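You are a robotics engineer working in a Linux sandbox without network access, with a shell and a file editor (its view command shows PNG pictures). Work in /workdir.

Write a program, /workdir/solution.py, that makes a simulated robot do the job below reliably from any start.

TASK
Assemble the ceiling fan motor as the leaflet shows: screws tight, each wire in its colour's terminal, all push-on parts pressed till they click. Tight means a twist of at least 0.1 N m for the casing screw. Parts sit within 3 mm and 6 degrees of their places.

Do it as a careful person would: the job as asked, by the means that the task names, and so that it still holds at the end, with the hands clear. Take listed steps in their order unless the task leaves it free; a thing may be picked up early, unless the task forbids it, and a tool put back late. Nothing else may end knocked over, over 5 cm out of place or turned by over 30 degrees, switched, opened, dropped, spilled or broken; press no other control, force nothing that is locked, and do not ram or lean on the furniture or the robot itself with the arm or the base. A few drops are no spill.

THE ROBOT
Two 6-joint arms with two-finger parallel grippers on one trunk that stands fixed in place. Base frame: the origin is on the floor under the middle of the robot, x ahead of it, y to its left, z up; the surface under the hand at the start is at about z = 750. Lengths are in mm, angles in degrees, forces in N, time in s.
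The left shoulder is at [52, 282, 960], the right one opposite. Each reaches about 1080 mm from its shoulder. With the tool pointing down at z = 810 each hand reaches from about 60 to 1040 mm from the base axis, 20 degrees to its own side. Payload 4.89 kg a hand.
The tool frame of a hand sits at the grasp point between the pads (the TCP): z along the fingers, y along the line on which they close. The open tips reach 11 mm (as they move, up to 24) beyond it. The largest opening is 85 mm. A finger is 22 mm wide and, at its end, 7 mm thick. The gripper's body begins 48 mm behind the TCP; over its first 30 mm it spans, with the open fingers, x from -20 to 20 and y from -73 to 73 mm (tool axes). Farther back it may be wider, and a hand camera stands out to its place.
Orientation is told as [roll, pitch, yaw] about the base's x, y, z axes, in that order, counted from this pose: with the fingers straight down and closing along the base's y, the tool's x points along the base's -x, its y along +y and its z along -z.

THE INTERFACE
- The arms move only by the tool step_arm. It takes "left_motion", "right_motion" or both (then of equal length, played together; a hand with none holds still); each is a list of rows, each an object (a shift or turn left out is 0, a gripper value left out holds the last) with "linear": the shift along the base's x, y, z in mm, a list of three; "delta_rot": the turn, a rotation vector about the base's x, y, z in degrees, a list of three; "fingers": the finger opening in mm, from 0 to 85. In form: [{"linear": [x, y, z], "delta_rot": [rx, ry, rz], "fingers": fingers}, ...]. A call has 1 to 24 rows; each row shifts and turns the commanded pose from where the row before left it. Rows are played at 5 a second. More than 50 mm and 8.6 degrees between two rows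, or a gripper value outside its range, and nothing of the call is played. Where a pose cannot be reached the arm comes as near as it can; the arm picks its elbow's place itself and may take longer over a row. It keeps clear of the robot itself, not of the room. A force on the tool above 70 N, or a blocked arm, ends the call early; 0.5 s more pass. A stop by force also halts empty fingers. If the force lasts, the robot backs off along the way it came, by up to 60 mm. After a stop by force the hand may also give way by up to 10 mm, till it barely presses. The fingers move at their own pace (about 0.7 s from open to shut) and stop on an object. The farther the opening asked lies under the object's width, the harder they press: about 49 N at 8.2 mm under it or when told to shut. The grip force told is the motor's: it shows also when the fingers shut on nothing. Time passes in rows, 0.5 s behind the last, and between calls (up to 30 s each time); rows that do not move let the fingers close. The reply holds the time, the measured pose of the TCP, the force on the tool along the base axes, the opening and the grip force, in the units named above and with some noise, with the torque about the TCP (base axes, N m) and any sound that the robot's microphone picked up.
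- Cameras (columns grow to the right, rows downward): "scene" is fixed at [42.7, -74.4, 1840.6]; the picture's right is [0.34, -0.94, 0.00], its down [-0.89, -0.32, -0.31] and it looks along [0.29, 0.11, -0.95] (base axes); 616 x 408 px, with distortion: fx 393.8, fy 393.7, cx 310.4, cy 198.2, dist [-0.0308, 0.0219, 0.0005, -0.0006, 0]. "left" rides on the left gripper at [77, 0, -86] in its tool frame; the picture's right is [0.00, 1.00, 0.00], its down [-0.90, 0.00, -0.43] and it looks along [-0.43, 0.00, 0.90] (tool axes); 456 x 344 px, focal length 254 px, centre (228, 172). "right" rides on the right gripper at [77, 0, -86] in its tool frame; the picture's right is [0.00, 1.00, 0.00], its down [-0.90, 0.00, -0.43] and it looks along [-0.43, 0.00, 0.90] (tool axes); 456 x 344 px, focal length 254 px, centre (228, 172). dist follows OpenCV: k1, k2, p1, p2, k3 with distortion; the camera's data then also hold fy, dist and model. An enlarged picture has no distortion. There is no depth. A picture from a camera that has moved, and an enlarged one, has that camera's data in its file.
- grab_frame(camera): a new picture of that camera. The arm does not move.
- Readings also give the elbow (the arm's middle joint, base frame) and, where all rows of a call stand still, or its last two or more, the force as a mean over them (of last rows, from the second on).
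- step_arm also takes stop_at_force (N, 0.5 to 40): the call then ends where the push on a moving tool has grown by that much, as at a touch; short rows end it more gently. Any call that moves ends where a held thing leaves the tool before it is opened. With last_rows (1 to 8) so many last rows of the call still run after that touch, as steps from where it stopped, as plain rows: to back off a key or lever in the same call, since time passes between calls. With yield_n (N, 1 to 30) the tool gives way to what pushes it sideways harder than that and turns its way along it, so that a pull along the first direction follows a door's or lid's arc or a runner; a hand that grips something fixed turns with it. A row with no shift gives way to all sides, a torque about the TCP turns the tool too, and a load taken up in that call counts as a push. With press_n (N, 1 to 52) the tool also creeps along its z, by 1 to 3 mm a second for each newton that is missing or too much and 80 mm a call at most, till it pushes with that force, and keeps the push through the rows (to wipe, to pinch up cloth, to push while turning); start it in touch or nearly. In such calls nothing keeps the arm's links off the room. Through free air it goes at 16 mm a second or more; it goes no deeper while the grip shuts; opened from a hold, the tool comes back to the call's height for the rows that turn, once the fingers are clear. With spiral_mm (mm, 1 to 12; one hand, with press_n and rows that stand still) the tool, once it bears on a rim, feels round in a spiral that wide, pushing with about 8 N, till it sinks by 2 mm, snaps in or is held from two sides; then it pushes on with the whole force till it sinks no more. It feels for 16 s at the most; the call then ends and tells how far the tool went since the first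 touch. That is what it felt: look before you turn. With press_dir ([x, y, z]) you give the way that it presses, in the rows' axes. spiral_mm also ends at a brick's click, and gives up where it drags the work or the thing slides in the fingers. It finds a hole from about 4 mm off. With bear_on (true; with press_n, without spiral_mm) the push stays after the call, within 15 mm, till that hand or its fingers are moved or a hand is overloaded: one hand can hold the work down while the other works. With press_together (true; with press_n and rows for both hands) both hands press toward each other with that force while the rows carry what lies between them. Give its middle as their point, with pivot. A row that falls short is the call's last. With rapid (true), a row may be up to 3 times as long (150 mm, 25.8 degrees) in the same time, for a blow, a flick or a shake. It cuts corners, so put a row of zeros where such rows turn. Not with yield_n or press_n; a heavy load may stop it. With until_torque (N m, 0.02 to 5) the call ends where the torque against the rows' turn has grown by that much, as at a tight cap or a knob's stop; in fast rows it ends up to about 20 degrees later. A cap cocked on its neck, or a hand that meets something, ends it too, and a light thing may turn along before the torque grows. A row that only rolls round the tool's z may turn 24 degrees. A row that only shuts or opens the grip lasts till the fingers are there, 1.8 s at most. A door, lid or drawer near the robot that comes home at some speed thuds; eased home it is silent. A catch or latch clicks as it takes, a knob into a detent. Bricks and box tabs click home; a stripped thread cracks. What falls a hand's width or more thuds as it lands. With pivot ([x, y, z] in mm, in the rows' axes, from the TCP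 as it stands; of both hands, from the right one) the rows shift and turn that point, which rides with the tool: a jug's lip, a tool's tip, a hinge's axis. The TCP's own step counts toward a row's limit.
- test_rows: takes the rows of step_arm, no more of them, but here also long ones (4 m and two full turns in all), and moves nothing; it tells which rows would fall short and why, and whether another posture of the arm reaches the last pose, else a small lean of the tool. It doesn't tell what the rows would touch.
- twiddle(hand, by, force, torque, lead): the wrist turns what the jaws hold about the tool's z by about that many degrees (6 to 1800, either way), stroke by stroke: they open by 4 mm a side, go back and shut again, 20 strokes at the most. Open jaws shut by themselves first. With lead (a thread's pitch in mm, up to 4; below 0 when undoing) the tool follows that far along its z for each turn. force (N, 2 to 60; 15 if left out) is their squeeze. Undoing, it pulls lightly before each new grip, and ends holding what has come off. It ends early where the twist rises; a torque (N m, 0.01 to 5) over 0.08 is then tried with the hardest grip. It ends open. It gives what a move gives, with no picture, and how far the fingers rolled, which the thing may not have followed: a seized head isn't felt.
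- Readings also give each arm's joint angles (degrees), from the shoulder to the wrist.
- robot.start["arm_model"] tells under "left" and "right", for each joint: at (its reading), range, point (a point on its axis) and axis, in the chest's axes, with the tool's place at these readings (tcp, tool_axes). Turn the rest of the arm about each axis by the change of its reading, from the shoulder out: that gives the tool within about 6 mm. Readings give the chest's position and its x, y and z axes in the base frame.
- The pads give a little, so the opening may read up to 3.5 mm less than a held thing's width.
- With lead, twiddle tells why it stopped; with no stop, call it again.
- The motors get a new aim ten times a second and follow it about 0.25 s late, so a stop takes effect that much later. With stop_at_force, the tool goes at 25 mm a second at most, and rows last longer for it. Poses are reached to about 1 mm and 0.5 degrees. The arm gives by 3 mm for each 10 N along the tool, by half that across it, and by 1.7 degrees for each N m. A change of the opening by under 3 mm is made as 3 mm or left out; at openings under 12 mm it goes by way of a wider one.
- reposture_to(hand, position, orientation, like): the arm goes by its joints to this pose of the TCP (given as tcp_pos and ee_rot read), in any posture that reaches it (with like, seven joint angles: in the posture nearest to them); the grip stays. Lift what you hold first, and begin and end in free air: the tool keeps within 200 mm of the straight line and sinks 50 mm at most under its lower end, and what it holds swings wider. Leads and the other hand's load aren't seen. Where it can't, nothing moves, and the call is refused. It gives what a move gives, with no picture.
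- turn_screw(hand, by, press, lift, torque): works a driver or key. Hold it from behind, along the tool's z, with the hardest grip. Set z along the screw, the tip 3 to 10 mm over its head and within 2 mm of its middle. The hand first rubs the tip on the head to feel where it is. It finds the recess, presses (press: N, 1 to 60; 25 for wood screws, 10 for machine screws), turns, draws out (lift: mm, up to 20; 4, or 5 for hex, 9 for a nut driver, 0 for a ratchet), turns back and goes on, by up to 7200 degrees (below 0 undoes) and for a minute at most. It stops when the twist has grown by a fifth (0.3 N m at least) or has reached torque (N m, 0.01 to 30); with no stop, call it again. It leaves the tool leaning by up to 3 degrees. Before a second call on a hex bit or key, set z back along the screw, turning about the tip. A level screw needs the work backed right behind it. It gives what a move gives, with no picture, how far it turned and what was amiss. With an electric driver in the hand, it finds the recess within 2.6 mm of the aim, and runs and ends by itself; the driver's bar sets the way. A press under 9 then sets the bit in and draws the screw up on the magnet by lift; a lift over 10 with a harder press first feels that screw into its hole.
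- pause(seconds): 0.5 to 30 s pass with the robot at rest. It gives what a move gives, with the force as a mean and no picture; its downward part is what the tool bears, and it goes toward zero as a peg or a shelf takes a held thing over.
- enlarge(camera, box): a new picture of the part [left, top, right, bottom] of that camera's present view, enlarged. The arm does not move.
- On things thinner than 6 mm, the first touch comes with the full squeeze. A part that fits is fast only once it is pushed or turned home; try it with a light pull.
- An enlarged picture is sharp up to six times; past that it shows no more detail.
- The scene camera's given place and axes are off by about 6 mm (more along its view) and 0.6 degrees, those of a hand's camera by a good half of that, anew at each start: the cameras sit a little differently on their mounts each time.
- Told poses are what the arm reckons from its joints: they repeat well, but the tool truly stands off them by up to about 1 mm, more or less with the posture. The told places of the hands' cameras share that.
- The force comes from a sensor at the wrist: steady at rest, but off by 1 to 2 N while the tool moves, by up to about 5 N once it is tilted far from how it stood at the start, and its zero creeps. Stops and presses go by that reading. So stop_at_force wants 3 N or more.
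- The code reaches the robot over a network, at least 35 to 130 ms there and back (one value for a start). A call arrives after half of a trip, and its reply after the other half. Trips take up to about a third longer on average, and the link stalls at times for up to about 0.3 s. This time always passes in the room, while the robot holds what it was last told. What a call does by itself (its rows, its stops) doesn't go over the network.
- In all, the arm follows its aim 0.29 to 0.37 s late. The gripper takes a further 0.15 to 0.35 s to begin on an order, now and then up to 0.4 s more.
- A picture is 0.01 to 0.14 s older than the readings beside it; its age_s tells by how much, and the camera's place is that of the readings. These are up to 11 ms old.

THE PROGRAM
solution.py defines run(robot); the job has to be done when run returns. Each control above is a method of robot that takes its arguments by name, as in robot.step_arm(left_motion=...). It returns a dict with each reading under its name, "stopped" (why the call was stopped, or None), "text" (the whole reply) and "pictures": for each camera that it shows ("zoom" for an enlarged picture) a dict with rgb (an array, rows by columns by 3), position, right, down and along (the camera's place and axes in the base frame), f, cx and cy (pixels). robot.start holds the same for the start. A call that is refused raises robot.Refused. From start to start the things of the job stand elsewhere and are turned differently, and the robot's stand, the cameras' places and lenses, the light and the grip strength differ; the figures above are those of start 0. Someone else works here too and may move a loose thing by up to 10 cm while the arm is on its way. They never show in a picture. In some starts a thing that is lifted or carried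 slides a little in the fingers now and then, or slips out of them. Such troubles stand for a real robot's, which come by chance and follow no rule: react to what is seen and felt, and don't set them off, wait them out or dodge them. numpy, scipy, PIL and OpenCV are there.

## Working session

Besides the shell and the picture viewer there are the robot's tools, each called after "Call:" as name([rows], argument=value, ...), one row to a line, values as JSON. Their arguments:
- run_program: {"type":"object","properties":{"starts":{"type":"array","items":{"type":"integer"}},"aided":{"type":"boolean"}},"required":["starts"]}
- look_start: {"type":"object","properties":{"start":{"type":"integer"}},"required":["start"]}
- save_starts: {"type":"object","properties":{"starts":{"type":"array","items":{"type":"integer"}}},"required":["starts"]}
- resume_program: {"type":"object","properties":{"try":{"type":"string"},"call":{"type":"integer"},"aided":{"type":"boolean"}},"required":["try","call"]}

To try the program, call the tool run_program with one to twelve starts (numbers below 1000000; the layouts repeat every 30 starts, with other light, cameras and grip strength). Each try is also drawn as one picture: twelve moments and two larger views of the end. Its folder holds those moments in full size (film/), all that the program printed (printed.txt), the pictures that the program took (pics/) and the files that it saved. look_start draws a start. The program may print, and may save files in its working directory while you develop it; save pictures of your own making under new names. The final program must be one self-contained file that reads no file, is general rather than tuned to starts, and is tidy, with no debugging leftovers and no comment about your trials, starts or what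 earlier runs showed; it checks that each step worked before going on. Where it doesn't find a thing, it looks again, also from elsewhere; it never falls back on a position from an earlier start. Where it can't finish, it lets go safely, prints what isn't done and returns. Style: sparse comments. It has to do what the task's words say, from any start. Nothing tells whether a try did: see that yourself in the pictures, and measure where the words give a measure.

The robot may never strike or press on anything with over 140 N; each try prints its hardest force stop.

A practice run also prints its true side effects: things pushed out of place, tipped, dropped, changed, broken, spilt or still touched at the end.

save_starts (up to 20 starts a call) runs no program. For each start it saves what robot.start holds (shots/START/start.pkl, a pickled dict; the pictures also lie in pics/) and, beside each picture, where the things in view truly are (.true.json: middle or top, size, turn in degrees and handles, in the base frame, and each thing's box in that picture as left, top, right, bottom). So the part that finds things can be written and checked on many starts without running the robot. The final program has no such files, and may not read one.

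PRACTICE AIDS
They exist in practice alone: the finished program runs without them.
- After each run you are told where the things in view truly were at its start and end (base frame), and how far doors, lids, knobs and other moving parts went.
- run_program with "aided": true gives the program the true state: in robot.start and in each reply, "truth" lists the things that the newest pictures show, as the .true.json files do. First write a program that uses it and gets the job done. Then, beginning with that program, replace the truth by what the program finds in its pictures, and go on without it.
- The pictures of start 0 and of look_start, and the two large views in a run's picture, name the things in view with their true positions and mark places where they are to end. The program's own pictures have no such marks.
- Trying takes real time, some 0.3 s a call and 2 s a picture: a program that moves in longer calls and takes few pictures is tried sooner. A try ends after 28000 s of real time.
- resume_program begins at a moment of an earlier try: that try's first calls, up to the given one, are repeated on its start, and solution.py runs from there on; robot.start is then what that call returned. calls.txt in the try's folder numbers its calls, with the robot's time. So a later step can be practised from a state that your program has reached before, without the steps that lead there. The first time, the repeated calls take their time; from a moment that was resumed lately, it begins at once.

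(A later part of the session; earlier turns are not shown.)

Call:
run_program(starts=[20,21,22,23,24,25,26,27,28,29])

```text
start 20: the program ran to its end; ended at 2431 s after 1073 calls; force stops 0; side effects: none; picture: runs/050_start20/film.png
truly, at the start (base frame, mm): fan rotor middle [624.0, -205.0, 773.0], turned -90.0 degrees; wound stator middle [454.0, -195.0, 828.0], turned -70.0 degrees; brass spacer middle [535.0, 195.0, 770.0], turned 60.0 degrees; upper fan casing middle [626.0, 356.0, 784.0], turned -9.0 degrees; stop collar middle [414.0, 160.0, 775.0], turned -90.0 degrees; red-sealed bearing middle [414.0, 355.0, 775.0], turned -90.0 degrees; blue-sealed bearing middle [414.0, 285.0, 775.0], turned -90.0 degrees; casing screw middle [372.0, 107.0, 766.0], turned -180.0 degrees; casing screw middle [343.0, 304.0, 754.0], turned -159.0 degrees; casing screw middle [498.0, 123.0, 766.0], turned -6.0 degrees; nylon terminal holder middle [376.0, -34.0, 771.0], turned 40.0 degrees; running capacitor middle [448.0, -330.0, 775.0], turned -21.0 degrees; red wire tail middle [574.0, -320.0, 798.0], turned -90.0 degrees; blue wire tail middle [484.0, -320.0, 798.0], turned -90.0 degrees; black wire tail middle [529.0, -320.0, 798.0], turned -90.0 degrees; rubber shaft cap middle [743.0, -255.0, 763.0], turned 77.0 degrees
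truly, at the end (base frame, mm): fan rotor middle [566.0, 9.0, 785.0], turned -61.0 degrees; wound stator middle [566.0, 9.0, 829.0], turned -72.0 degrees; brass spacer middle [566.0, 9.0, 805.0], turned 65.0 degrees; upper fan casing middle [566.0, 9.0, 811.0], turned 30.0 degrees; stop collar middle [566.0, 9.0, 841.0], turned -91.0 degrees; blue-sealed bearing middle [566.0, 9.0, 831.0], turned -90.0 degrees; casing screw middle [523.0, 85.0, 790.0], turned -1.0 degrees; casing screw middle [522.0, -66.0, 790.0], turned -130.0 degrees; casing screw middle [653.0, 8.0, 790.0], turned -138.0 degrees; nylon terminal holder middle [566.0, 16.0, 856.0], turned -91.0 degrees; running capacitor middle [567.0, 42.0, 872.0], turned -176.0 degrees; red wire tail middle [550.0, -21.0, 887.0], turned -89.0 degrees; blue wire tail middle [566.0, -21.0, 887.0], turned -91.0 degrees; black wire tail middle [582.0, -21.0, 887.0], turned -90.0 degrees; rubber shaft cap middle [566.0, 9.0, 886.0], turned 86.0 degrees
The motor is assembled.

start 21: the program ran to its end; ended at 2531 s after 1176 calls; force stops 0; side effects: none; picture: runs/050_start21/film.png
truly, at the start (base frame, mm): fan rotor middle [624.0, -205.0, 773.0], turned -90.0 degrees; wound stator middle [454.0, -195.0, 828.0], turned -70.0 degrees; brass spacer middle [388.0, 210.0, 770.0], turned -7.0 degrees; upper fan casing middle [618.0, 272.0, 784.0], turned -85.0 degrees; stop collar middle [414.0, 160.0, 775.0], turned -90.0 degrees; red-sealed bearing middle [414.0, 355.0, 775.0], turned -90.0 degrees; blue-sealed bearing middle [414.0, 285.0, 775.0], turned -90.0 degrees; casing screw middle [433.0, 122.0, 766.0], turned 168.0 degrees; nylon terminal holder middle [403.0, -58.0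, 771.0], turned -78.0 degrees; running capacitor middle [369.0, -308.0, 776.0], turned -178.0 degrees; red wire tail middle [574.0, -320.0, 798.0], turned -90.0 degrees; rubber shaft cap middle [765.0, -227.0, 758.0], turned -56.0 degrees; red screwdriver middle [529.0, -395.0, 777.0], turned -180.0 degrees; lower fan casing middle [564.0, 10.0, 777.0], turned -90.0 degrees; fan job board middle [544.0, 10.0, 763.0], turned -90.0 degrees; new armature middle [619.0, -710.0, 828.0], turned -90.0 degrees
truly, at the end (base frame, mm): wound stator middle [566.0, 9.0, 829.0], turned 48.0 degrees; upper fan casing middle [566.0, 9.0, 811.0], turned -90.0 degrees; stop collar middle [566.0, 9.0, 842.0], turned -91.0 degrees; blue-sealed bearing middle [566.0, 9.0, 831.0], turned -91.0 degrees; casing screw middle [653.0, 9.0, 790.0], turned 172.0 degrees; casing screw middle [522.0, 85.0, 790.0], turned 68.0 degrees; nylon terminal holder middle [566.0, 16.0, 856.0], turned -91.0 degrees; running capacitor middle [566.0, 42.0, 873.0], turned 175.0 degrees; rubber shaft cap middle [765.0, -227.0, 758.0], turned -56.0 degrees
Stopped because there is no way to grip the rubber cap. Not done: rubber cap, turning the holder.

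start 22: the program ran to its end; ended at 2473 s after 1143 calls; force stops 2, the hardest at 75 N; side effects: none; picture: runs/050_start22/film.png
truly, at the start (base frame, mm): fan rotor middle [574.0, -155.0, 773.0], turned -90.0 degrees; wound stator middle [404.0, -145.0, 828.0], turned -70.0 degrees; brass spacer middle [364.0, 270.0, 770.0], turned -90.0 degrees; upper fan casing middle [539.0, 335.0, 784.0], turned -65.0 degrees; stop collar middle [364.0, 210.0, 775.0], turned -90.0 degrees; red-sealed bearing middle [364.0, 405.0, 775.0], turned -90.0 degrees; blue-sealed bearing middle [364.0, 335.0, 775.0], turned -90.0 degrees; casing screw middle [318.0, 232.0, 766.0], turned -7.0 degrees; casing screw middle [394.0, 160.0, 766.0], turned 158.0 degrees; casing screw middle [303.0, 99.0, 760.0], turned -156.0 degrees; nylon terminal holder middle [299.0, 27.0, 768.0], turned 78.0 degrees; running capacitor middle [333.0, -329.0, 775.0], turned -108.0 degrees; red wire tail middle [524.0, -270.0, 798.0], turned -90.0 degrees; blue wire tail middle [434.0, -270.0, 798.0], turned -90.0 degrees; black wire tail middle [479.0, -270.0, 798.0], turned -90.0 degrees; rubber shaft cap middle [663.0, -313.0, 770.0], turned 128.0 degrees
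truly, at the end (base frame, mm): wound stator middle [517.0, 60.0, 829.0], turned -69.0 degrees; upper fan casing middle [517.0, 60.0, 811.0], turned -87.0 degrees; stop collar middle [517.0, 60.0, 842.0], turned -88.0 degrees; blue-sealed bearing middle [517.0, 60.0, 831.0], turned -87.0 degrees; casing screw middle [477.0, -17.0, 790.0], turned 106.0 degrees; casing screw middle [470.0, 133.0, 790.0], turned 7.0 degrees; casing screw middle [604.0, 64.0, 790.0], turned -158.0 degrees; nylon terminal holder middle [517.0, 67.0, 856.0], turned -86.0 degrees; running capacitor middle [515.0, 93.0, 873.0], turned -163.0 degrees; red wire tail middle [503.0, 29.0, 887.0], turned -124.0 degrees; blue wire tail middle [519.0, 30.0, 887.0], turned -85.0 degrees; black wire tail middle [535.0, 31.0, 887.0], turned -84.0 degrees; rubber shaft cap middle [517.0, 60.0, 886.0], turned -138.0 degrees
The motor is assembled.

start 23: the program ran to its end; ended at 2633 s after 1121 calls; force stops 0; side effects: none; picture: runs/050_start23/film.png
truly, at the start (base frame, mm): fan rotor middle [478.0, -215.0, 773.0], turned -6.0 degrees; wound stator middle [304.0, -195.0, 828.0], turned -70.0 degrees; brass spacer middle [261.0, 474.0, 761.0], turned 179.0 degrees; upper fan casing middle [444.0, 256.0, 784.0], turned 96.0 degrees; stop collar middle [264.0, 160.0, 775.0], turned -90.0 degrees; red-sealed bearing middle [264.0, 355.0, 775.0], turned -90.0 degrees; blue-sealed bearing middle [264.0, 285.0, 775.0], turned -90.0 degrees; casing screw middle [233.0, 223.0, 766.0], turned -11.0 degrees; casing screw middle [283.0, 41.0, 766.0], turned -122.0 degrees; casing screw middle [379.0, -292.0, 766.0], turned 50.0 degrees; nylon terminal holder middle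 [253.0, -58.0, 771.0], turned -78.0 degrees; running capacitor middle [231.0, -340.0, 775.0], turned 76.0 degrees; red wire tail middle [424.0, -320.0, 798.0], turned -90.0 degrees; blue wire tail middle [334.0, -320.0, 798.0], turned -90.0 degrees; black wire tail middle [379.0, -320.0, 798.0], turned -90.0 degrees; rubber shaft cap middle [572.0, -342.0, 770.0], turned 92.0 degrees
truly, at the end (base frame, mm): wound stator middle [415.0, 8.0, 829.0], turned 50.0 degrees; brass spacer middle [415.0, 8.0, 805.0], turned -94.0 degrees; upper fan casing middle [415.0, 8.0, 811.0], turned 148.0 degrees; stop collar middle [415.0, 8.0, 842.0], turned -92.0 degrees; red-sealed bearing middle [414.0, 8.0, 772.0], turned 27.0 degrees; blue-sealed bearing middle [415.0, 8.0, 831.0], turned -92.0 degrees; casing screw middle [374.0, 85.0, 790.0], turned -174.0 degrees; casing screw middle [501.0, 5.0, 790.0], turned -136.0 degrees; casing screw middle [368.0, -65.0, 790.0], turned -52.0 degrees; nylon terminal holder middle [415.0, 15.0, 856.0], turned -91.0 degrees; running capacitor middle [415.0, 41.0, 873.0], turned -8.0 degrees; red wire tail middle [398.0, -22.0, 887.0], turned -90.0 degrees; blue wire tail middle [414.0, -22.0, 887.0], turned -90.0 degrees; black wire tail middle [430.0, -23.0, 887.0], turned -89.0 degrees; rubber shaft cap middle [415.0, 8.0, 886.0], turned -178.0 degrees
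The motor is assembled.

start 24: the program ran to its end; ended at 2029 s after 891 calls; force stops 0; side effects: none; picture: runs/050_start24/film.png
truly, at the start (base frame, mm): fan rotor middle [624.0, -205.0, 773.0], turned -90.0 degrees; wound stator middle [454.0, -195.0, 828.0], turned -70.0 degrees; brass spacer middle [362.0, 331.0, 770.0], turned -60.0 degrees; upper fan casing middle [599.0, 360.0, 784.0], turned 90.0 degrees; stop collar middle [414.0, 160.0, 775.0], turned -90.0 degrees; red-sealed bearing middle [414.0, 355.0, 775.0], turned -90.0 degrees; blue-sealed bearing middle [414.0, 285.0, 775.0], turned -90.0 degrees; casing screw middle [337.0, 122.0, 754.0], turned 156.0 degrees; casing screw middle [347.0, -143.0, 754.0], turned 132.0 degrees; casing screw middle [452.0, 125.0, 766.0], turned -4.0 degrees; nylon terminal holder middle [376.0, -26.0, 771.0], turned -29.0 degrees; running capacitor middle [394.0, -322.0, 775.0], turned -100.0 degrees; red wire tail middle [574.0, -320.0, 798.0], turned -90.0 degrees; blue wire tail middle [484.0, -320.0, 798.0], turned -90.0 degrees; black wire tail middle [529.0, -320.0, 798.0], turned -90.0 degrees; rubber shaft cap middle [697.0, -368.0, 770.0], turned -81.0 degrees
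truly, at the end (base frame, mm): fan rotor middle [565.0, 9.0, 785.0], turned -60.0 degrees; wound stator middle [566.0, 9.0, 829.0], turned -69.0 degrees; brass spacer middle [566.0, 9.0, 805.0], turned -64.0 degrees; upper fan casing middle [566.0, 9.0, 811.0], turned 30.0 degrees; stop collar middle [566.0, 9.0, 841.0], turned -91.0 degrees; red-sealed bearing middle [566.0, 9.0, 772.0], turned -90.0 degrees; blue-sealed bearing middle [566.0, 9.0, 831.0], turned -91.0 degrees; casing screw middle [523.0, 85.0, 790.0], turned -21.0 degrees; casing screw middle [522.0, -66.0, 790.0], turned -143.0 degrees; casing screw middle [653.0, 8.0, 790.0], turned -128.0 degrees; nylon terminal holder middle [566.0, 16.0, 856.0], turned -90.0 degrees; running capacitor middle [566.0, 42.0, 873.0], turned 172.0 degrees; red wire tail middle [550.0, -21.0, 887.0], turned -88.0 degrees; blue wire tail middle [566.0, -21.0, 887.0], turned -88.0 degrees; black wire tail middle [582.0, -22.0, 887.0], turned -88.0 degrees; rubber shaft cap middle [566.0, 9.0, 886.0], turned 13.0 degrees
The motor is assembled.

start 25: the program ran to its end; ended at 2178 s after 1001 calls; force stops 0; side effects: none; picture: runs/050_start25/film.png
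truly, at the start (base frame, mm): fan rotor middle [524.0, -105.0, 773.0], turned -90.0 degrees; wound stator middle [362.0, -105.0, 828.0], turned -11.0 degrees; brass spacer middle [236.0, 357.0, 761.0], turned 89.0 degrees; upper fan casing middle [502.0, 392.0, 784.0], turned -97.0 degrees; stop collar middle [314.0, 260.0, 775.0], turned -90.0 degrees; red-sealed bearing middle [314.0, 455.0, 775.0], turned -90.0 degrees; blue-sealed bearing middle [314.0, 385.0, 775.0], turned -90.0 degrees; casing screw middle [344.0, 227.0, 766.0], turned -160.0 degrees; casing screw middle [249.0, 113.0, 754.0], turned -109.0 degrees; casing screw middle [277.0, 279.0, 766.0], turned -103.0 degrees; nylon terminal holder middle [277.0, 27.0, 771.0], turned -22.0 degrees; running capacitor middle [271.0, -214.0, 775.0], turned -93.0 degrees; red wire tail middle [474.0, -220.0, 798.0], turned -90.0 degrees; blue wire tail middle [384.0, -220.0, 798.0], turned -90.0 degrees; black wire tail middle [429.0, -220.0, 798.0], turned -90.0 degrees; rubber shaft cap middle [573.0, -276.0, 770.0], turned 61.0 degrees
truly, at the end (base frame, mm): fan rotor middle [465.0, 110.0, 785.0], turned -61.0 degrees; wound stator middle [465.0, 110.0, 829.0], turned -13.0 degrees; brass spacer middle [465.0, 110.0, 805.0], turned 142.0 degrees; upper fan casing middle [465.0, 110.0, 811.0], turned -91.0 degrees; stop collar middle [465.0, 110.0, 841.0], turned -92.0 degrees; red-sealed bearing middle [465.0, 110.0, 772.0], turned -90.0 degrees; blue-sealed bearing middle [465.0, 110.0, 831.0], turned -91.0 degrees; casing screw middle [421.0, 35.0, 790.0], turned 125.0 degrees; casing screw middle [423.0, 186.0, 790.0], turned 42.0 degrees; casing screw middle [552.0, 109.0, 790.0], turned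 82.0 degrees; nylon terminal holder middle [465.0, 117.0, 856.0], turned -92.0 degrees; running capacitor middle [467.0, 143.0, 873.0], turned 166.0 degrees; red wire tail middle [448.0, 80.0, 887.0], turned -92.0 degrees; blue wire tail middle [464.0, 80.0, 887.0], turned -91.0 degrees; black wire tail middle [480.0, 79.0, 887.0], turned -91.0 degrees; rubber shaft cap middle [465.0, 110.0, 886.0], turned 160.0 degrees
The motor is assembled.

start 26: the program ran to its end; ended at 3117 s after 1445 calls; force stops 0; side effects: none; picture: runs/050_start26/film.png
truly, at the start (base frame, mm): fan rotor middle [574.0, -255.0, 773.0], turned -90.0 degrees; wound stator middle [340.0, -275.0, 825.0], turned -167.0 degrees; brass spacer middle [333.0, 360.0, 770.0], turned 147.0 degrees; upper fan casing middle [539.0, 235.0, 784.0], turned -65.0 degrees; stop collar middle [364.0, 110.0, 775.0], turned -90.0 degrees; red-sealed bearing middle [364.0, 305.0, 775.0], turned -90.0 degrees; blue-sealed bearing middle [364.0, 235.0, 775.0], turned -90.0 degrees; casing screw middle [298.0, -84.0, 754.0], turned -116.0 degrees; casing screw middle [315.0, 106.0, 766.0], turned 142.0 degrees; casing screw middle [474.0, -304.0, 766.0], turned -39.0 degrees; nylon terminal holder middle [353.0, -108.0, 771.0], turned -78.0 degrees; running capacitor middle [348.0, -374.0, 776.0], turned 41.0 degrees; red wire tail middle [524.0, -370.0, 798.0], turned -90.0 degrees; blue wire tail middle [434.0, -370.0, 798.0], turned -90.0 degrees; black wire tail middle [479.0, -370.0, 798.0], turned -90.0 degrees; rubber shaft cap middle [721.0, -373.0, 758.0], turned -136.0 degrees
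truly, at the end (base frame, mm): wound stator middle [515.0, -41.0, 829.0], turned -109.0 degrees; upper fan casing middle [515.0, -40.0, 811.0], turned -91.0 degrees; stop collar middle [515.0, -40.0, 841.0], turned -161.0 degrees; blue-sealed bearing middle [515.0, -40.0, 831.0], turned -91.0 degrees; casing screw middle [473.0, 35.0, 790.0], turned -144.0 degrees; casing screw middle [471.0, -116.0, 790.0], turned 143.0 degrees; casing screw middle [602.0, -42.0, 790.0], turned 53.0 degrees; nylon terminal holder middle [515.0, -34.0, 856.0], turned -92.0 degrees; running capacitor middle [516.0, -7.0, 872.0], turned 88.0 degrees; red wire tail middle [498.0, -70.0, 887.0], turned -91.0 degrees; blue wire tail middle [514.0, -71.0, 887.0], turned -91.0 degrees; black wire tail middle [530.0, -71.0, 887.0], turned -91.0 degrees; rubber shaft cap middle [555.0, -260.0, 770.0], turned -144.0 degrees
Stopped because the rubber cap does not sit in its place. Not done: rubber cap, turning the holder.

start 27: the program ran to its end; ended at 2169 s after 970 calls; force stops 0; side effects: none; picture: runs/050_start27/film.png
truly, at the start (base frame, mm): fan rotor middle [524.0, -205.0, 773.0], turned -90.0 degrees; wound stator middle [354.0, -195.0, 828.0], turned -70.0 degrees; brass spacer middle [280.0, 419.0, 770.0], turned -37.0 degrees; upper fan casing middle [489.0, 285.0, 784.0], turned -65.0 degrees; stop collar middle [314.0, 160.0, 775.0], turned -90.0 degrees; red-sealed bearing middle [314.0, 355.0, 775.0], turned -90.0 degrees; blue-sealed bearing middle [314.0, 285.0, 775.0], turned -90.0 degrees; casing screw middle [355.0, 128.0, 766.0], turned -5.0 degrees; casing screw middle [323.0, 209.0, 766.0], turned 153.0 degrees; casing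 screw middle [274.0, 54.0, 766.0], turned 59.0 degrees; nylon terminal holder middle [293.0, -29.0, 771.0], turned -75.0 degrees; running capacitor middle [271.0, -337.0, 775.0], turned -53.0 degrees; red wire tail middle [474.0, -320.0, 798.0], turned -90.0 degrees; blue wire tail middle [384.0, -320.0, 798.0], turned -90.0 degrees; black wire tail middle [429.0, -320.0, 798.0], turned -90.0 degrees; rubber shaft cap middle [624.0, -364.0, 770.0], turned 48.0 degrees
truly, at the end (base frame, mm): fan rotor middle [465.0, 10.0, 785.0], turned 59.0 degrees; wound stator middle [466.0, 9.0, 829.0], turned 49.0 degrees; brass spacer middle [466.0, 10.0, 805.0], turned 87.0 degrees; upper fan casing middle [465.0, 10.0, 811.0], turned -91.0 degrees; stop collar middle [466.0, 10.0, 842.0], turned -93.0 degrees; red-sealed bearing middle [466.0, 9.0, 772.0], turned 22.0 degrees; blue-sealed bearing middle [465.0, 10.0, 831.0], turned -91.0 degrees; casing screw middle [553.0, 8.0, 790.0], turned -128.0 degrees; casing screw middle [421.0, -65.0, 790.0], turned 170.0 degrees; casing screw middle [423.0, 86.0, 790.0], turned 2.0 degrees; nylon terminal holder middle [466.0, 16.0, 856.0], turned -91.0 degrees; running capacitor middle [467.0, 43.0, 872.0], turned 12.0 degrees; red wire tail middle [449.0, -21.0, 887.0], turned -88.0 degrees; blue wire tail middle [465.0, -21.0, 887.0], turned -89.0 degrees; black wire tail middle [481.0, -21.0, 887.0], turned -88.0 degrees; rubber shaft cap middle [466.0, 9.0, 886.0], turned 140.0 degrees
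The motor is assembled.

start 28: the program ran to its end; ended at 901 s after 521 calls; force stops 0; side effects: none; picture: runs/050_start28/film.png
truly, at the start (base frame, mm): fan rotor middle [474.0, -255.0, 773.0], turned -90.0 degrees; wound stator middle [239.0, -274.0, 824.0], turned 102.0 degrees; brass spacer middle [213.0, 351.0, 770.0], turned -150.0 degrees; upper fan casing middle [439.0, 235.0, 784.0], turned -65.0 degrees; stop collar middle [264.0, 110.0, 775.0], turned -90.0 degrees; red-sealed bearing middle [264.0, 305.0, 775.0], turned -90.0 degrees; blue-sealed bearing middle [264.0, 235.0, 775.0], turned -90.0 degrees; nylon terminal holder middle [253.0, -108.0, 771.0], turned -78.0 degrees; running capacitor middle [264.0, -370.0, 785.0], turned -90.0 degrees; red wire tail middle [424.0, -370.0, 798.0], turned -90.0 degrees; blue wire tail middle [334.0, -370.0, 798.0], turned -90.0 degrees; black wire tail middle [379.0, -370.0, 798.0], turned -90.0 degrees; rubber shaft cap middle [528.0, -414.0, 770.0], turned -79.0 degrees; fan leaflet middle [724.0, -3.0, 883.0], turned -93.0 degrees; lower fan casing middle [414.0, -40.0, 777.0], turned -90.0 degrees; fan job board middle [394.0, -40.0, 763.0], turned -90.0 degrees
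truly, at the end (base frame, mm): fan rotor middle [415.0, -40.0, 785.0], turned -61.0 degrees; wound stator middle [415.0, -40.0, 829.0], turned 162.0 degrees; brass spacer middle [415.0, -40.0, 805.0], turned -169.0 degrees; upper fan casing middle [415.0, -39.0, 811.0], turned -90.0 degrees; stop collar middle [264.0, 110.0, 775.0], turned -90.0 degrees; red-sealed bearing middle [415.0, -40.0, 772.0], turned -90.0 degrees; blue-sealed bearing middle [415.0, -39.0, 831.0], turned -90.0 degrees; casing screw middle [200.0, -59.0, 754.0], turned 146.0 degrees; casing screw middle [493.0, -200.0, 772.0], turned -62.0 degrees; casing screw middle [370.0, 78.0, 766.0], turned 10.0 degrees; nylon terminal holder middle [253.0, -108.0, 771.0], turned -78.0 degrees; running capacitor middle [264.0, -370.0, 785.0], turned -90.0 degrees; red wire tail middle [424.0, -370.0, 798.0], turned -90.0 degrees; blue wire tail middle [334.0, -370.0, 798.0], turned -90.0 degrees; black wire tail middle [379.0, -370.0, 799.0], turned -90.0 degrees; rubber shaft cap middle [529.0, -413.0, 770.0], turned -80.0 degrees
Stopped because the right arm was stopped on its way. Not done: screw, screw, screw, tightening a screw, tightening a screw, tightening a screw, putting the screwdriver back, finding how the motor stands, stop collar, terminal holder, turning the holder, capacitor, red wire, blue wire, black wire, rubber cap, turning the holder.

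start 29: the program ran to its end; ended at 2111 s after 931 calls; force stops 0; side effects: none; picture: runs/050_start29/film.png
truly, at the start (base frame, mm): fan rotor middle [524.0, -255.0, 773.0], turned -90.0 degrees; wound stator middle [345.0, -240.0, 828.0], turned 75.0 degrees; brass spacer middle [260.0, 297.0, 770.0], turned 117.0 degrees; upper fan casing middle [495.0, 202.0, 784.0], turned 95.0 degrees; stop collar middle [314.0, 110.0, 775.0], turned -90.0 degrees; red-sealed bearing middle [314.0, 305.0, 775.0], turned -90.0 degrees; blue-sealed bearing middle [314.0, 235.0, 775.0], turned -90.0 degrees; casing screw middle [242.0, 255.0, 754.0], turned 134.0 degrees; casing screw middle [339.0, 68.0, 766.0], turned -103.0 degrees; casing screw middle [275.0, 2.0, 766.0], turned -167.0 degrees; nylon terminal holder middle [289.0, -95.0, 771.0], turned -96.0 degrees; running capacitor middle [272.0, -384.0, 775.0], turned -82.0 degrees; red wire tail middle [474.0, -370.0, 798.0], turned -90.0 degrees; blue wire tail middle [384.0, -370.0, 798.0], turned -90.0 degrees; black wire tail middle [429.0, -370.0, 798.0], turned -90.0 degrees; rubber shaft cap middle [598.0, -367.0, 770.0], turned 71.0 degrees
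truly, at the end (base frame, mm): fan rotor middle [465.0, -40.0, 785.0], turned -60.0 degrees; wound stator middle [466.0, -41.0, 829.0], turned 73.0 degrees; brass spacer middle [466.0, -40.0, 805.0], turned 104.0 degrees; upper fan casing middle [466.0, -41.0, 811.0], turned 149.0 degrees; stop collar middle [466.0, -40.0, 841.0], turned -67.0 degrees; red-sealed bearing middle [466.0, -40.0, 772.0], turned -91.0 degrees; blue-sealed bearing middle [466.0, -41.0, 831.0], turned -91.0 degrees; casing screw middle [422.0, -115.0, 790.0], turned -161.0 degrees; casing screw middle [553.0, -41.0, 790.0], turned -177.0 degrees; casing screw middle [423.0, 36.0, 790.0], turned -37.0 degrees; nylon terminal holder middle [466.0, -34.0, 856.0], turned -91.0 degrees; running capacitor middle [467.0, -7.0, 873.0], turned -12.0 degrees; red wire tail middle [450.0, -71.0, 887.0], turned -90.0 degrees; blue wire tail middle [466.0, -71.0, 887.0], turned -91.0 degrees; black wire tail middle [482.0, -71.0, 887.0], turned -91.0 degrees; rubber shaft cap middle [466.0, -41.0, 886.0], turned 160.0 degrees
The motor is assembled.
```

```bash
cd /workdir; for s in 21 26 28; do ls runs/050_start$s; ls runs/050_start$s/pics | grep -v json | tail -60 | tr '\n' ' '; echo; done; tail -90 runs/050_start28/calls.txt | awk '{printf "%s %s %s | ", $1,$2,$4}'
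```

```text
calls.txt
film
film.png
pics
printed.txt
solution.py
567_zoom.png 580_zoom.png 592_zoom.png 600_zoom.png 602_zoom.png 606_zoom.png 609_zoom.png 619_zoom.png 635_zoom.png 637_zoom.png 639_zoom.png 643_zoom.png 645_zoom.png 709_zoom.png 711_zoom.png 713_zoom.png 717_zoom.png 719_zoom.png 758_zoom.png 760_zoom.png 762_zoom.png 766_zoom.png 768_zoom.png 806_zoom.png 826_zoom.png 828_zoom.png 832_zoom.png 834_zoom.png 837_zoom.png 839_zoom.png 843_zoom.png 845_zoom.png 849_zoom.png 851_zoom.png 855_zoom.png 857_zoom.png 861_zoom.png 863_zoom.png 874_zoom.png 883_zoom.png 885_zoom.png 891_zoom.png 893_zoom.png 904_zoom.png 916_zoom.png 918_zoom.png 922_zoom.png 924_zoom.png 927_zoom.png 929_zoom.png 939_zoom.png 952_zoom.png 964_zoom.png 966_zoom.png 970_zoom.png 972_zoom.png 985_zoom.png 994_zoom.png 996_zoom.png 999_zoom.png 
calls.txt
film
film.png
pics
printed.txt
solution.py
666_zoom.png 668_zoom.png 672_zoom.png 674_zoom.png 690_zoom.png 692_zoom.png 694_zoom.png 698_zoom.png 700_zoom.png 713_zoom.png 715_zoom.png 717_zoom.png 721_zoom.png 732_zoom.png 747_zoom.png 749_zoom.png 751_zoom.png 755_zoom.png 757_zoom.png 777_zoom.png 779_zoom.png 781_zoom.png 785_zoom.png 787_zoom.png 819_zoom.png 821_zoom.png 823_zoom.png 827_zoom.png 838_zoom.png 852_zoom.png 854_zoom.png 857_zoom.png 861_zoom.png 863_zoom.png 890_zoom.png 910_zoom.png 912_zoom.png 916_zoom.png 918_zoom.png 921_zoom.png 923_zoom.png 927_zoom.png 929_zoom.png 933_zoom.png 935_zoom.png 939_zoom.png 941_zoom.png 946_zoom.png 948_zoom.png 960_zoom.png 962_zoom.png 965_zoom.png 967_zoom.png 969_left.png 970_zoom.png 971_zoom.png 974_zoom.png 976_zoom.png 989_zoom.png 998_zoom.png 
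calls.txt
film
film.png
pics
printed.txt
solution.py
145_zoom.png 148_zoom.png 152_zoom.png 154_zoom.png 172_zoom.png 182_zoom.png 184_zoom.png 187_zoom.png 189_zoom.png 204_zoom.png 207_zoom.png 226_zoom.png 236_zoom.png 238_zoom.png 243_zoom.png 245_zoom.png 249_zoom.png 251_zoom.png 255_zoom.png 258_zoom.png 267_zoom.png 278_zoom.png 280_zoom.png 283_zoom.png 286_zoom.png 289_zoom.png 291_zoom.png 303_zoom.png 320_zoom.png 322_zoom.png 338_zoom.png 340_zoom.png 366_zoom.png 369_zoom.png 372_zoom.png 374_zoom.png 396_zoom.png 398_zoom.png 402_zoom.png 404_zoom.png 427_zoom.png 429_zoom.png 432_zoom.png 434_zoom.png 458_zoom.png 460_zoom.png 463_zoom.png 465_zoom.png 487_zoom.png 489_zoom.png 492_zoom.png 494_zoom.png 516_zoom.png 518_zoom.png 522_zoom.png 524_zoom.png 544_zoom.png 546_zoom.png 549_zoom.png 551_zoom.png 
432 731.9 step_arm | 433 732.9 step_arm | 434 735.0 step_arm | 435 736.2 step_arm | 436 739.2 step_arm | 437 740.4 step_arm | 438 740.5 test_rows | 439 741.6 step_arm | 440 747.2 step_arm | 441 747.3 enlarge | 442 749.1 step_arm | 443 749.2 enlarge | 444 749.4 test_rows | 445 753.2 step_arm | 446 753.4 enlarge | 447 755.4 step_arm | 448 755.5 enlarge | 449 761.1 test_rows | 450 763.4 step_arm | 451 764.5 step_arm | 452 765.7 step_arm | 453 768.5 step_arm | 454 770.1 step_arm | 455 771.1 step_arm | 456 772.9 step_arm | 457 777.1 step_arm | 458 778.5 step_arm | 459 784.2 step_arm | 460 786.9 step_arm | 461 787.9 step_arm | 462 789.3 step_arm | 463 790.5 step_arm | 464 793.5 step_arm | 465 794.7 step_arm | 466 794.8 test_rows | 467 795.9 step_arm | 468 799.7 step_arm | 469 799.8 enlarge | 470 801.6 step_arm | 471 801.7 enlarge | 472 801.9 test_rows | 473 805.9 step_arm | 474 806.0 enlarge | 475 808.0 step_arm | 476 808.2 enlarge | 477 813.6 test_rows | 478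 815.5 step_arm | 479 818.1 step_arm | 480 819.7 step_arm | 481 820.7 step_arm | 482 822.5 step_arm | 483 827.8 step_arm | 484 829.2 step_arm | 485 833.2 step_arm | 486 836.0 step_arm | 487 837.0 step_arm | 488 838.4 step_arm | 489 839.6 step_arm | 490 842.6 step_arm | 491 843.8 step_arm | 492 843.9 test_rows | 493 845.0 step_arm | 494 850.8 step_arm | 495 850.9 enlarge | 496 852.9 step_arm | 497 853.0 enlarge | 498 853.1 test_rows | 499 857.2 step_arm | 500 857.3 enlarge | 501 859.4 step_arm | 502 859.5 enlarge | 503 864.6 test_rows | 504 866.5 step_arm | 505 867.7 step_arm | 506 868.9 step_arm | 507 871.6 step_arm | 508 873.2 step_arm | 509 874.2 step_arm | 510 876.0 step_arm | 511 880.5 step_arm | 512 881.9 step_arm | 513 885.7 step_arm | 514 888.3 step_arm | 515 889.3 step_arm | 516 890.7 step_arm | 517 891.9 step_arm | 518 894.9 step_arm | 519 896.1 step_arm | 520 897.1 step_arm | 521 901.2 step_arm | 
```

View /workdir/runs/050_start28/film.png

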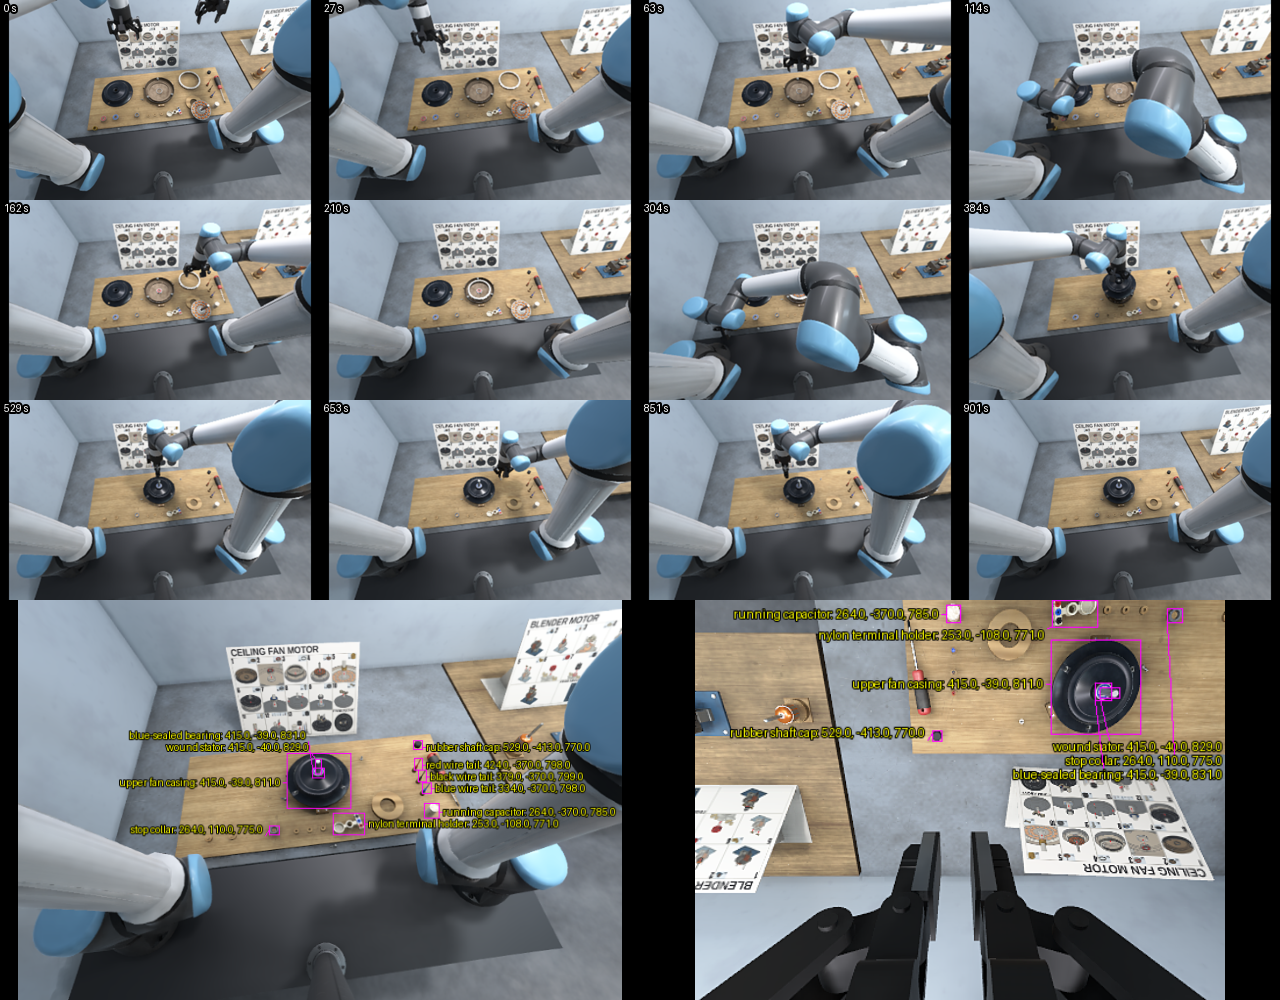

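```bash
cd /workdir && cat dev/dbg.py dev/x11.py; cat runs/048_start192/state0313.txt | cut -c1-600
```

```text
import pickle, time, base64, zlib
LOG = open('log.txt', 'w', buffering=1)
SPY = None
def fmt(x):
    if isinstance(x, Pose): return f"<{x.at[0]:.1f},{x.at[1]:.1f},{x.at[2]:.1f} t{x.tilt:.1f} b{bearing(x.axis):.0f} y{x.yaw:.1f}>"
    if isinstance(x, np.ndarray): return '[' + ','.join(f'{v:.1f}' for v in x.ravel()) + ']'
    if isinstance(x, (float, np.floating)): return f'{x:.2f}'
    if isinstance(x, (list, tuple)): return '(' + ' '.join(fmt(v) for v in x) + ')'
    return str(x)
def note(*a, views=(), part=None, pose=None, trace=False):
    if trace: import traceback; LOG.write(traceback.format_exc())
    LOG.write(f'#{SPY.n} t{SPY.t:.0f} ' + ' '.join(fmt(x) for x in a) + '\n')
    pose = pose or next((x for x in a[::-1] if isinstance(x, Pose)), None)
    ims = []
    for v in views:
        im = np.clip(v.rgb, 0, 255).astype(np.uint8).copy()
        if part is not None and pose is not None:
            for u, w in v.project(pose.edges(part.shape(pose.local(v.eye)))[:, :3]):
                x, y = int(round(u)), int(round(w))
                if 0 <= x < im.shape[1] - 1 and 0 <= y < im.shape[0] - 1: im[y:y + 2, x:x + 2] = (0, 255, 0)
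        cv2.putText(im, f'{SPY.n} {a[0]}', (3, 14), 0, 0.5, (255, 255, 0), 1)
        ims.append(im)
    for i, im in enumerate(ims): cv2.imwrite(f'v{SPY.n:04d}_{i}.jpg', im[..., ::-1])
    if views:
        pickle.dump(dict(what=a[0], part=part and part.name, pose=pose and (pose.at, pose.axes), truth=SPY.truth, views=[dict(rgb=cv2.imencode('.png', v.rgb.astype(np.uint8))[1], eye=v.eye, axes=v.axes, f=v.f, centre=v.centre) for v in views]), open(f'd{SPY.n:04d}.pkl', 'wb'))
        key = part and {'red bearing': 'red-sealed', 'blue bearing': 'blue-sealed', 'upper casing': 'upper', 'screw': 'casing screw', 'rubber cap': 'shaft cap', 'shaft': 'stator', 'screw hole': 'lower', 'screw head': 'casing screw', 'bit': 'driver', 'casing rim': 'lower', 'bearing seat': 'lower'}.get(part.name, part.name)
        for t in SPY.truth:
            if key and key in t['name']: LOG.write(f"   truth {t['name']} {t['centre']} z{t['foot_top_z']} tilt {t['tilt']} yaw {t['yaw']}\n".replace(', ', ',').replace('.0', ''))
class Spy:
    def __init__(s, robot, n=0):
        global SPY
        SPY = s; s.robot = robot; s.start = robot.start; s.Refused = robot.Refused; s.truth = []; s.n = n; s.t = 0
    def __getattr__(s, name):
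        def f(**k):
            r = getattr(s.robot, name)(**k); s.n += 1; s.t = r.get('t', s.t)
            if r.get('pictures'): s.truth = r.get('truth', [])
            if name == 'test_rows':
                if 'short' in r['text']: LOG.write(f"  {s.n} test {list(k)[0][0]} {r['text'][:150]}\n")
            elif name not in ('enlarge', 'grab_frame'):
                h = k.get('hand') or ('left' if 'left_motion' in k else 'right')
                rows = k.get(h + '_motion', [])
                extra = [l[:150] for l in r['text'].split('\n') if not l.startswith(('head pan', 'left_', 'right_', 'left joints', 'right joints', 'chest', 't:'))]
                opts = " ".join(f"{a}={b}" for a, b in k.items() if "motion" not in a and a not in ("hand", "pivot"))
                fin = ''.join(f" f={q['fingers']:.0f}" for q in rows if 'fingers' in q)
                LOG.write(f"  {s.n} {h[0].upper()}{len(rows) or name} {opts}{fin} p{r[h+'_tcp_pos']} r{r[h+'_ee_rot']} F{r[h+'_force']}{'T' + str(r[h+'_ft_torque']) if name == 'turn_screw' else ''} op{r[h+'_opening']} g{r[h+'_gripper_force']:.0f} ".replace(', ', ',') + ' '.join('TOUCH' if 'changed by as much' in e else e for e in extra) + '\n')
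            return r
        return f
class _P(pickle.Pickler):
    def persistent_id(s, o):
        if isinstance(o, Part): return 'P' + o.name
        if isinstance(o, Link): return 'L'
    def reducer_override(s, o):
        return NotImplemented
def plain(o):
    if isinstance(o, Part): return ('Part', o.name)
    if isinstance(o, Link): return ('Link',)
    if isinstance(o, np.ndarray): return ('arr', o.tolist())
    if isinstance(o, (np.floating, np.integer, np.bool_)): return o.item()
    if isinstance(o, dict): return ('dict', [(plain(k), plain(v)) for k, v in o.items()])
    if isinstance(o, (list, tuple)): return ('list', [plain(v) for v in o])
    if hasattr(o, '__dict__'):
        if id(o) in SEEN: return ('ref', SEEN[id(o)])
        SEEN[id(o)] = len(SEEN)
        return ('obj', type(o).__name__, SEEN[id(o)], plain(vars(o)))
    return o
def unplain(o, link):
    if not isinstance(o, tuple): return o
    if o[0] == 'Part': return next(p for p in PARTS + [SHAFT_TOP, LOWER_CASING, SCREW_HOLE] if p.name == o[1])
    if o[0] == 'Link': return link
    if o[0] == 'arr': return np.array(o[1], float)
    if o[0] == 'dict': return {unplain(k, link): unplain(v, link) for k, v in o[1]}
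    if o[0] == 'list': return [unplain(v, link) for v in o[1]]
    if o[0] == 'ref': return SEEN[o[1]]
    x = SEEN[o[2]] = object.__new__(globals()[o[1]]); x.__dict__.update(unplain(o[3], link)); return x
SEEN = {}
def checkpoint(job, tag):
    SEEN.clear(); open(f'state{SPY.n:04d}.txt', 'w').write(repr((SPY.n, plain(job), SPY.t, tag)))
def restore(robot, state):
    SEEN.clear(); return unplain(state[1], Link(Spy(robot, state[0])))
def HOOK(*a): pass


def run(robot):
    import traceback
    key = next((k for k in STATES if robot.start['t'] > 1 and abs(STATES[k][2] - robot.start['t']) < 1.5), None)
    j, first = (restore(robot, STATES[key]), STATES[key][3]) if key else (Fitter(Spy(robot)), 0)
    if not hasattr(j, 'turned'): j.turned = dict.fromkeys(SCREW_YAWS, 0.0)
    first += 2 * (first > 10)
    part = j.steps()[first][2].part
    lead = j.leads[part].pop(0); j.forget(lead); j.found_at[part] = lead.pose
    arm = min(j.arms, key=lambda a: a.pose.at[2])
    arm.load = Thing(part, Pose((part.top - part.depth + 24) * UP, DOWNWARD))
    try: j.check_load(arm)
    except Trouble: pass
    try:
        for i, (name, step, *arguments) in list(enumerate(j.steps()))[first:first+1]:
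            if i in SKIP.get(which(robot) if not key else key, ()): continue
            note('STEP', i, name); step(*arguments); checkpoint(j, i + 1)
        note('DONE')
    except Exception as e:
        note('FAILED', repr(e), trace=not isinstance(e, Stuck)); print('FAILED', i, name, repr(e))
        for arm in j.arms: note('view', views=[arm.picture()])
    j.withdraw()
SKIP = {}
(313, ('obj', 'Fitter', 0, ('dict', [('link', ('Link',)), ('left', ('obj', 'Arm', 1, ('dict', [('link', ('Link',)), ('side', 'left'), ('sign', 1), ('base', ('arr', [60.0, 420.0, 0.0])), ('mount', ('arr', [0.22613266036899776, 0.7429317069947371, 10.576820420636164, -0.016767367589579172, -0.04855436752017864, 0.3377132857976309])), ('offset', ('arr', [0.0, 0.0, 0.0])), ('load', None), ('held_width', 5.0)]))), ('right', ('obj', 'Arm', 2, ('dict', [('link', ('Link',)), ('side', 'right'), ('sign', -1), ('base', ('arr', [60.0, -420.0, 0.0])), ('mount', ('arr', [0.8282194667147725, 0.79941444064401
```

```bash
cd /workdir && cat > dev/pv.py <<'E'
import sys,glob,os
from PIL import Image,ImageDraw
# pv.py RUN_START scale cols first last : the run's own pictures
r,s=sys.argv[1].split('_'); sc=float(sys.argv[2]); cols=int(sys.argv[3]); a,b=map(int,sys.argv[4:6])
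fs=sorted((int(os.path.basename(f).split('_')[0]),f) for f in glob.glob(f'/workdir/runs/{int(r):03d}_start{s}/pics/*.png'))
fs=[x for x in fs if a<=x[0]<=b]
w,h=int(457*sc),int(345*sc)
M=Image.new('RGB',(w*cols,h*((len(fs)+cols-1)//cols)))
for k,(n,f) in enumerate(fs):
    i=Image.open(f).convert('RGB').resize((w,h),Image.LANCZOS); ImageDraw.Draw(i).text((2,2),str(n),fill=(255,0,255)); M.paste(i,((k%cols)*w,(k//cols)*h))
M.save('/workdir/m.png'); print(len(fs),M.size)
E
python3 dev/pv.py 50_28 0.45 7 319 465
```

```text
20 (1435, 465)
```

View /workdir/m.png

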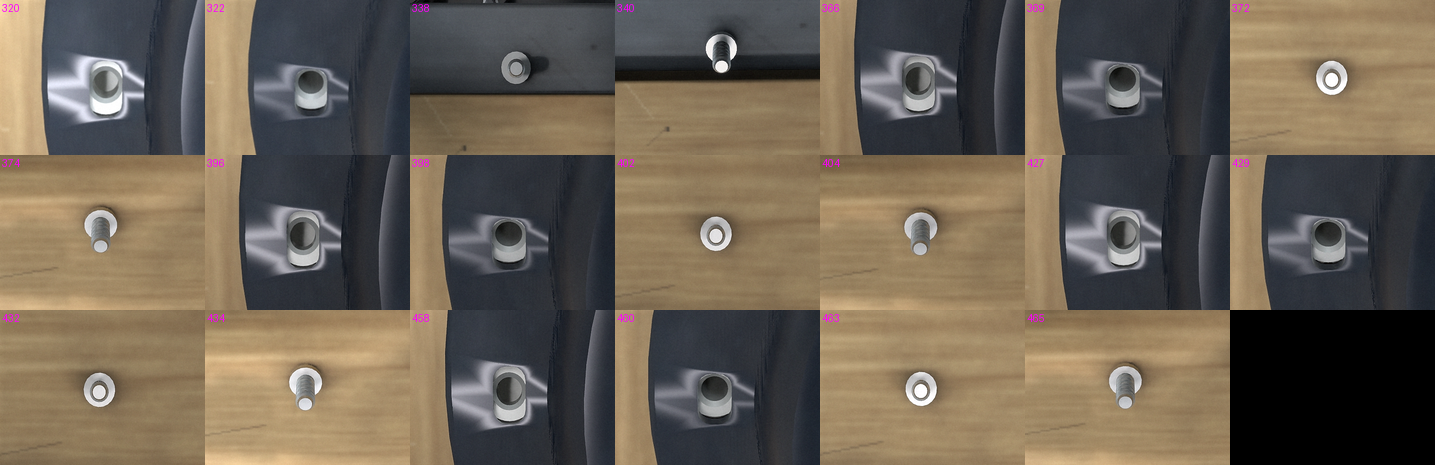

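```bash
cd /workdir && ls runs/050_start26/pics | grep png | sed 's/_.*//' | sort -n | tail -62 | tr '\n' ' '; ls runs/050_start21/pics | grep png | sed 's/_.*//' | sort -n | tail -8 | tr '\n' ' '; python3 dev/pv.py 50_26 0.45 7 1230 1600
```

```text
1274 1275 1276 1279 1281 1286 1288 1293 1295 1299 1301 1305 1307 1310 1311 1312 1314 1315 1316 1319 1320 1321 1323 1324 1325 1329 1331 1333 1334 1335 1338 1340 1344 1346 1350 1352 1364 1366 1372 1374 1376 1377 1378 1380 1381 1382 1386 1387 1388 1390 1391 1392 1394 1397 1399 1410 1439 1441 1445 1478 1480 1484 1223 1225 1228 1230 1233 1235 1238 1240 71 (1435, 1705)
```

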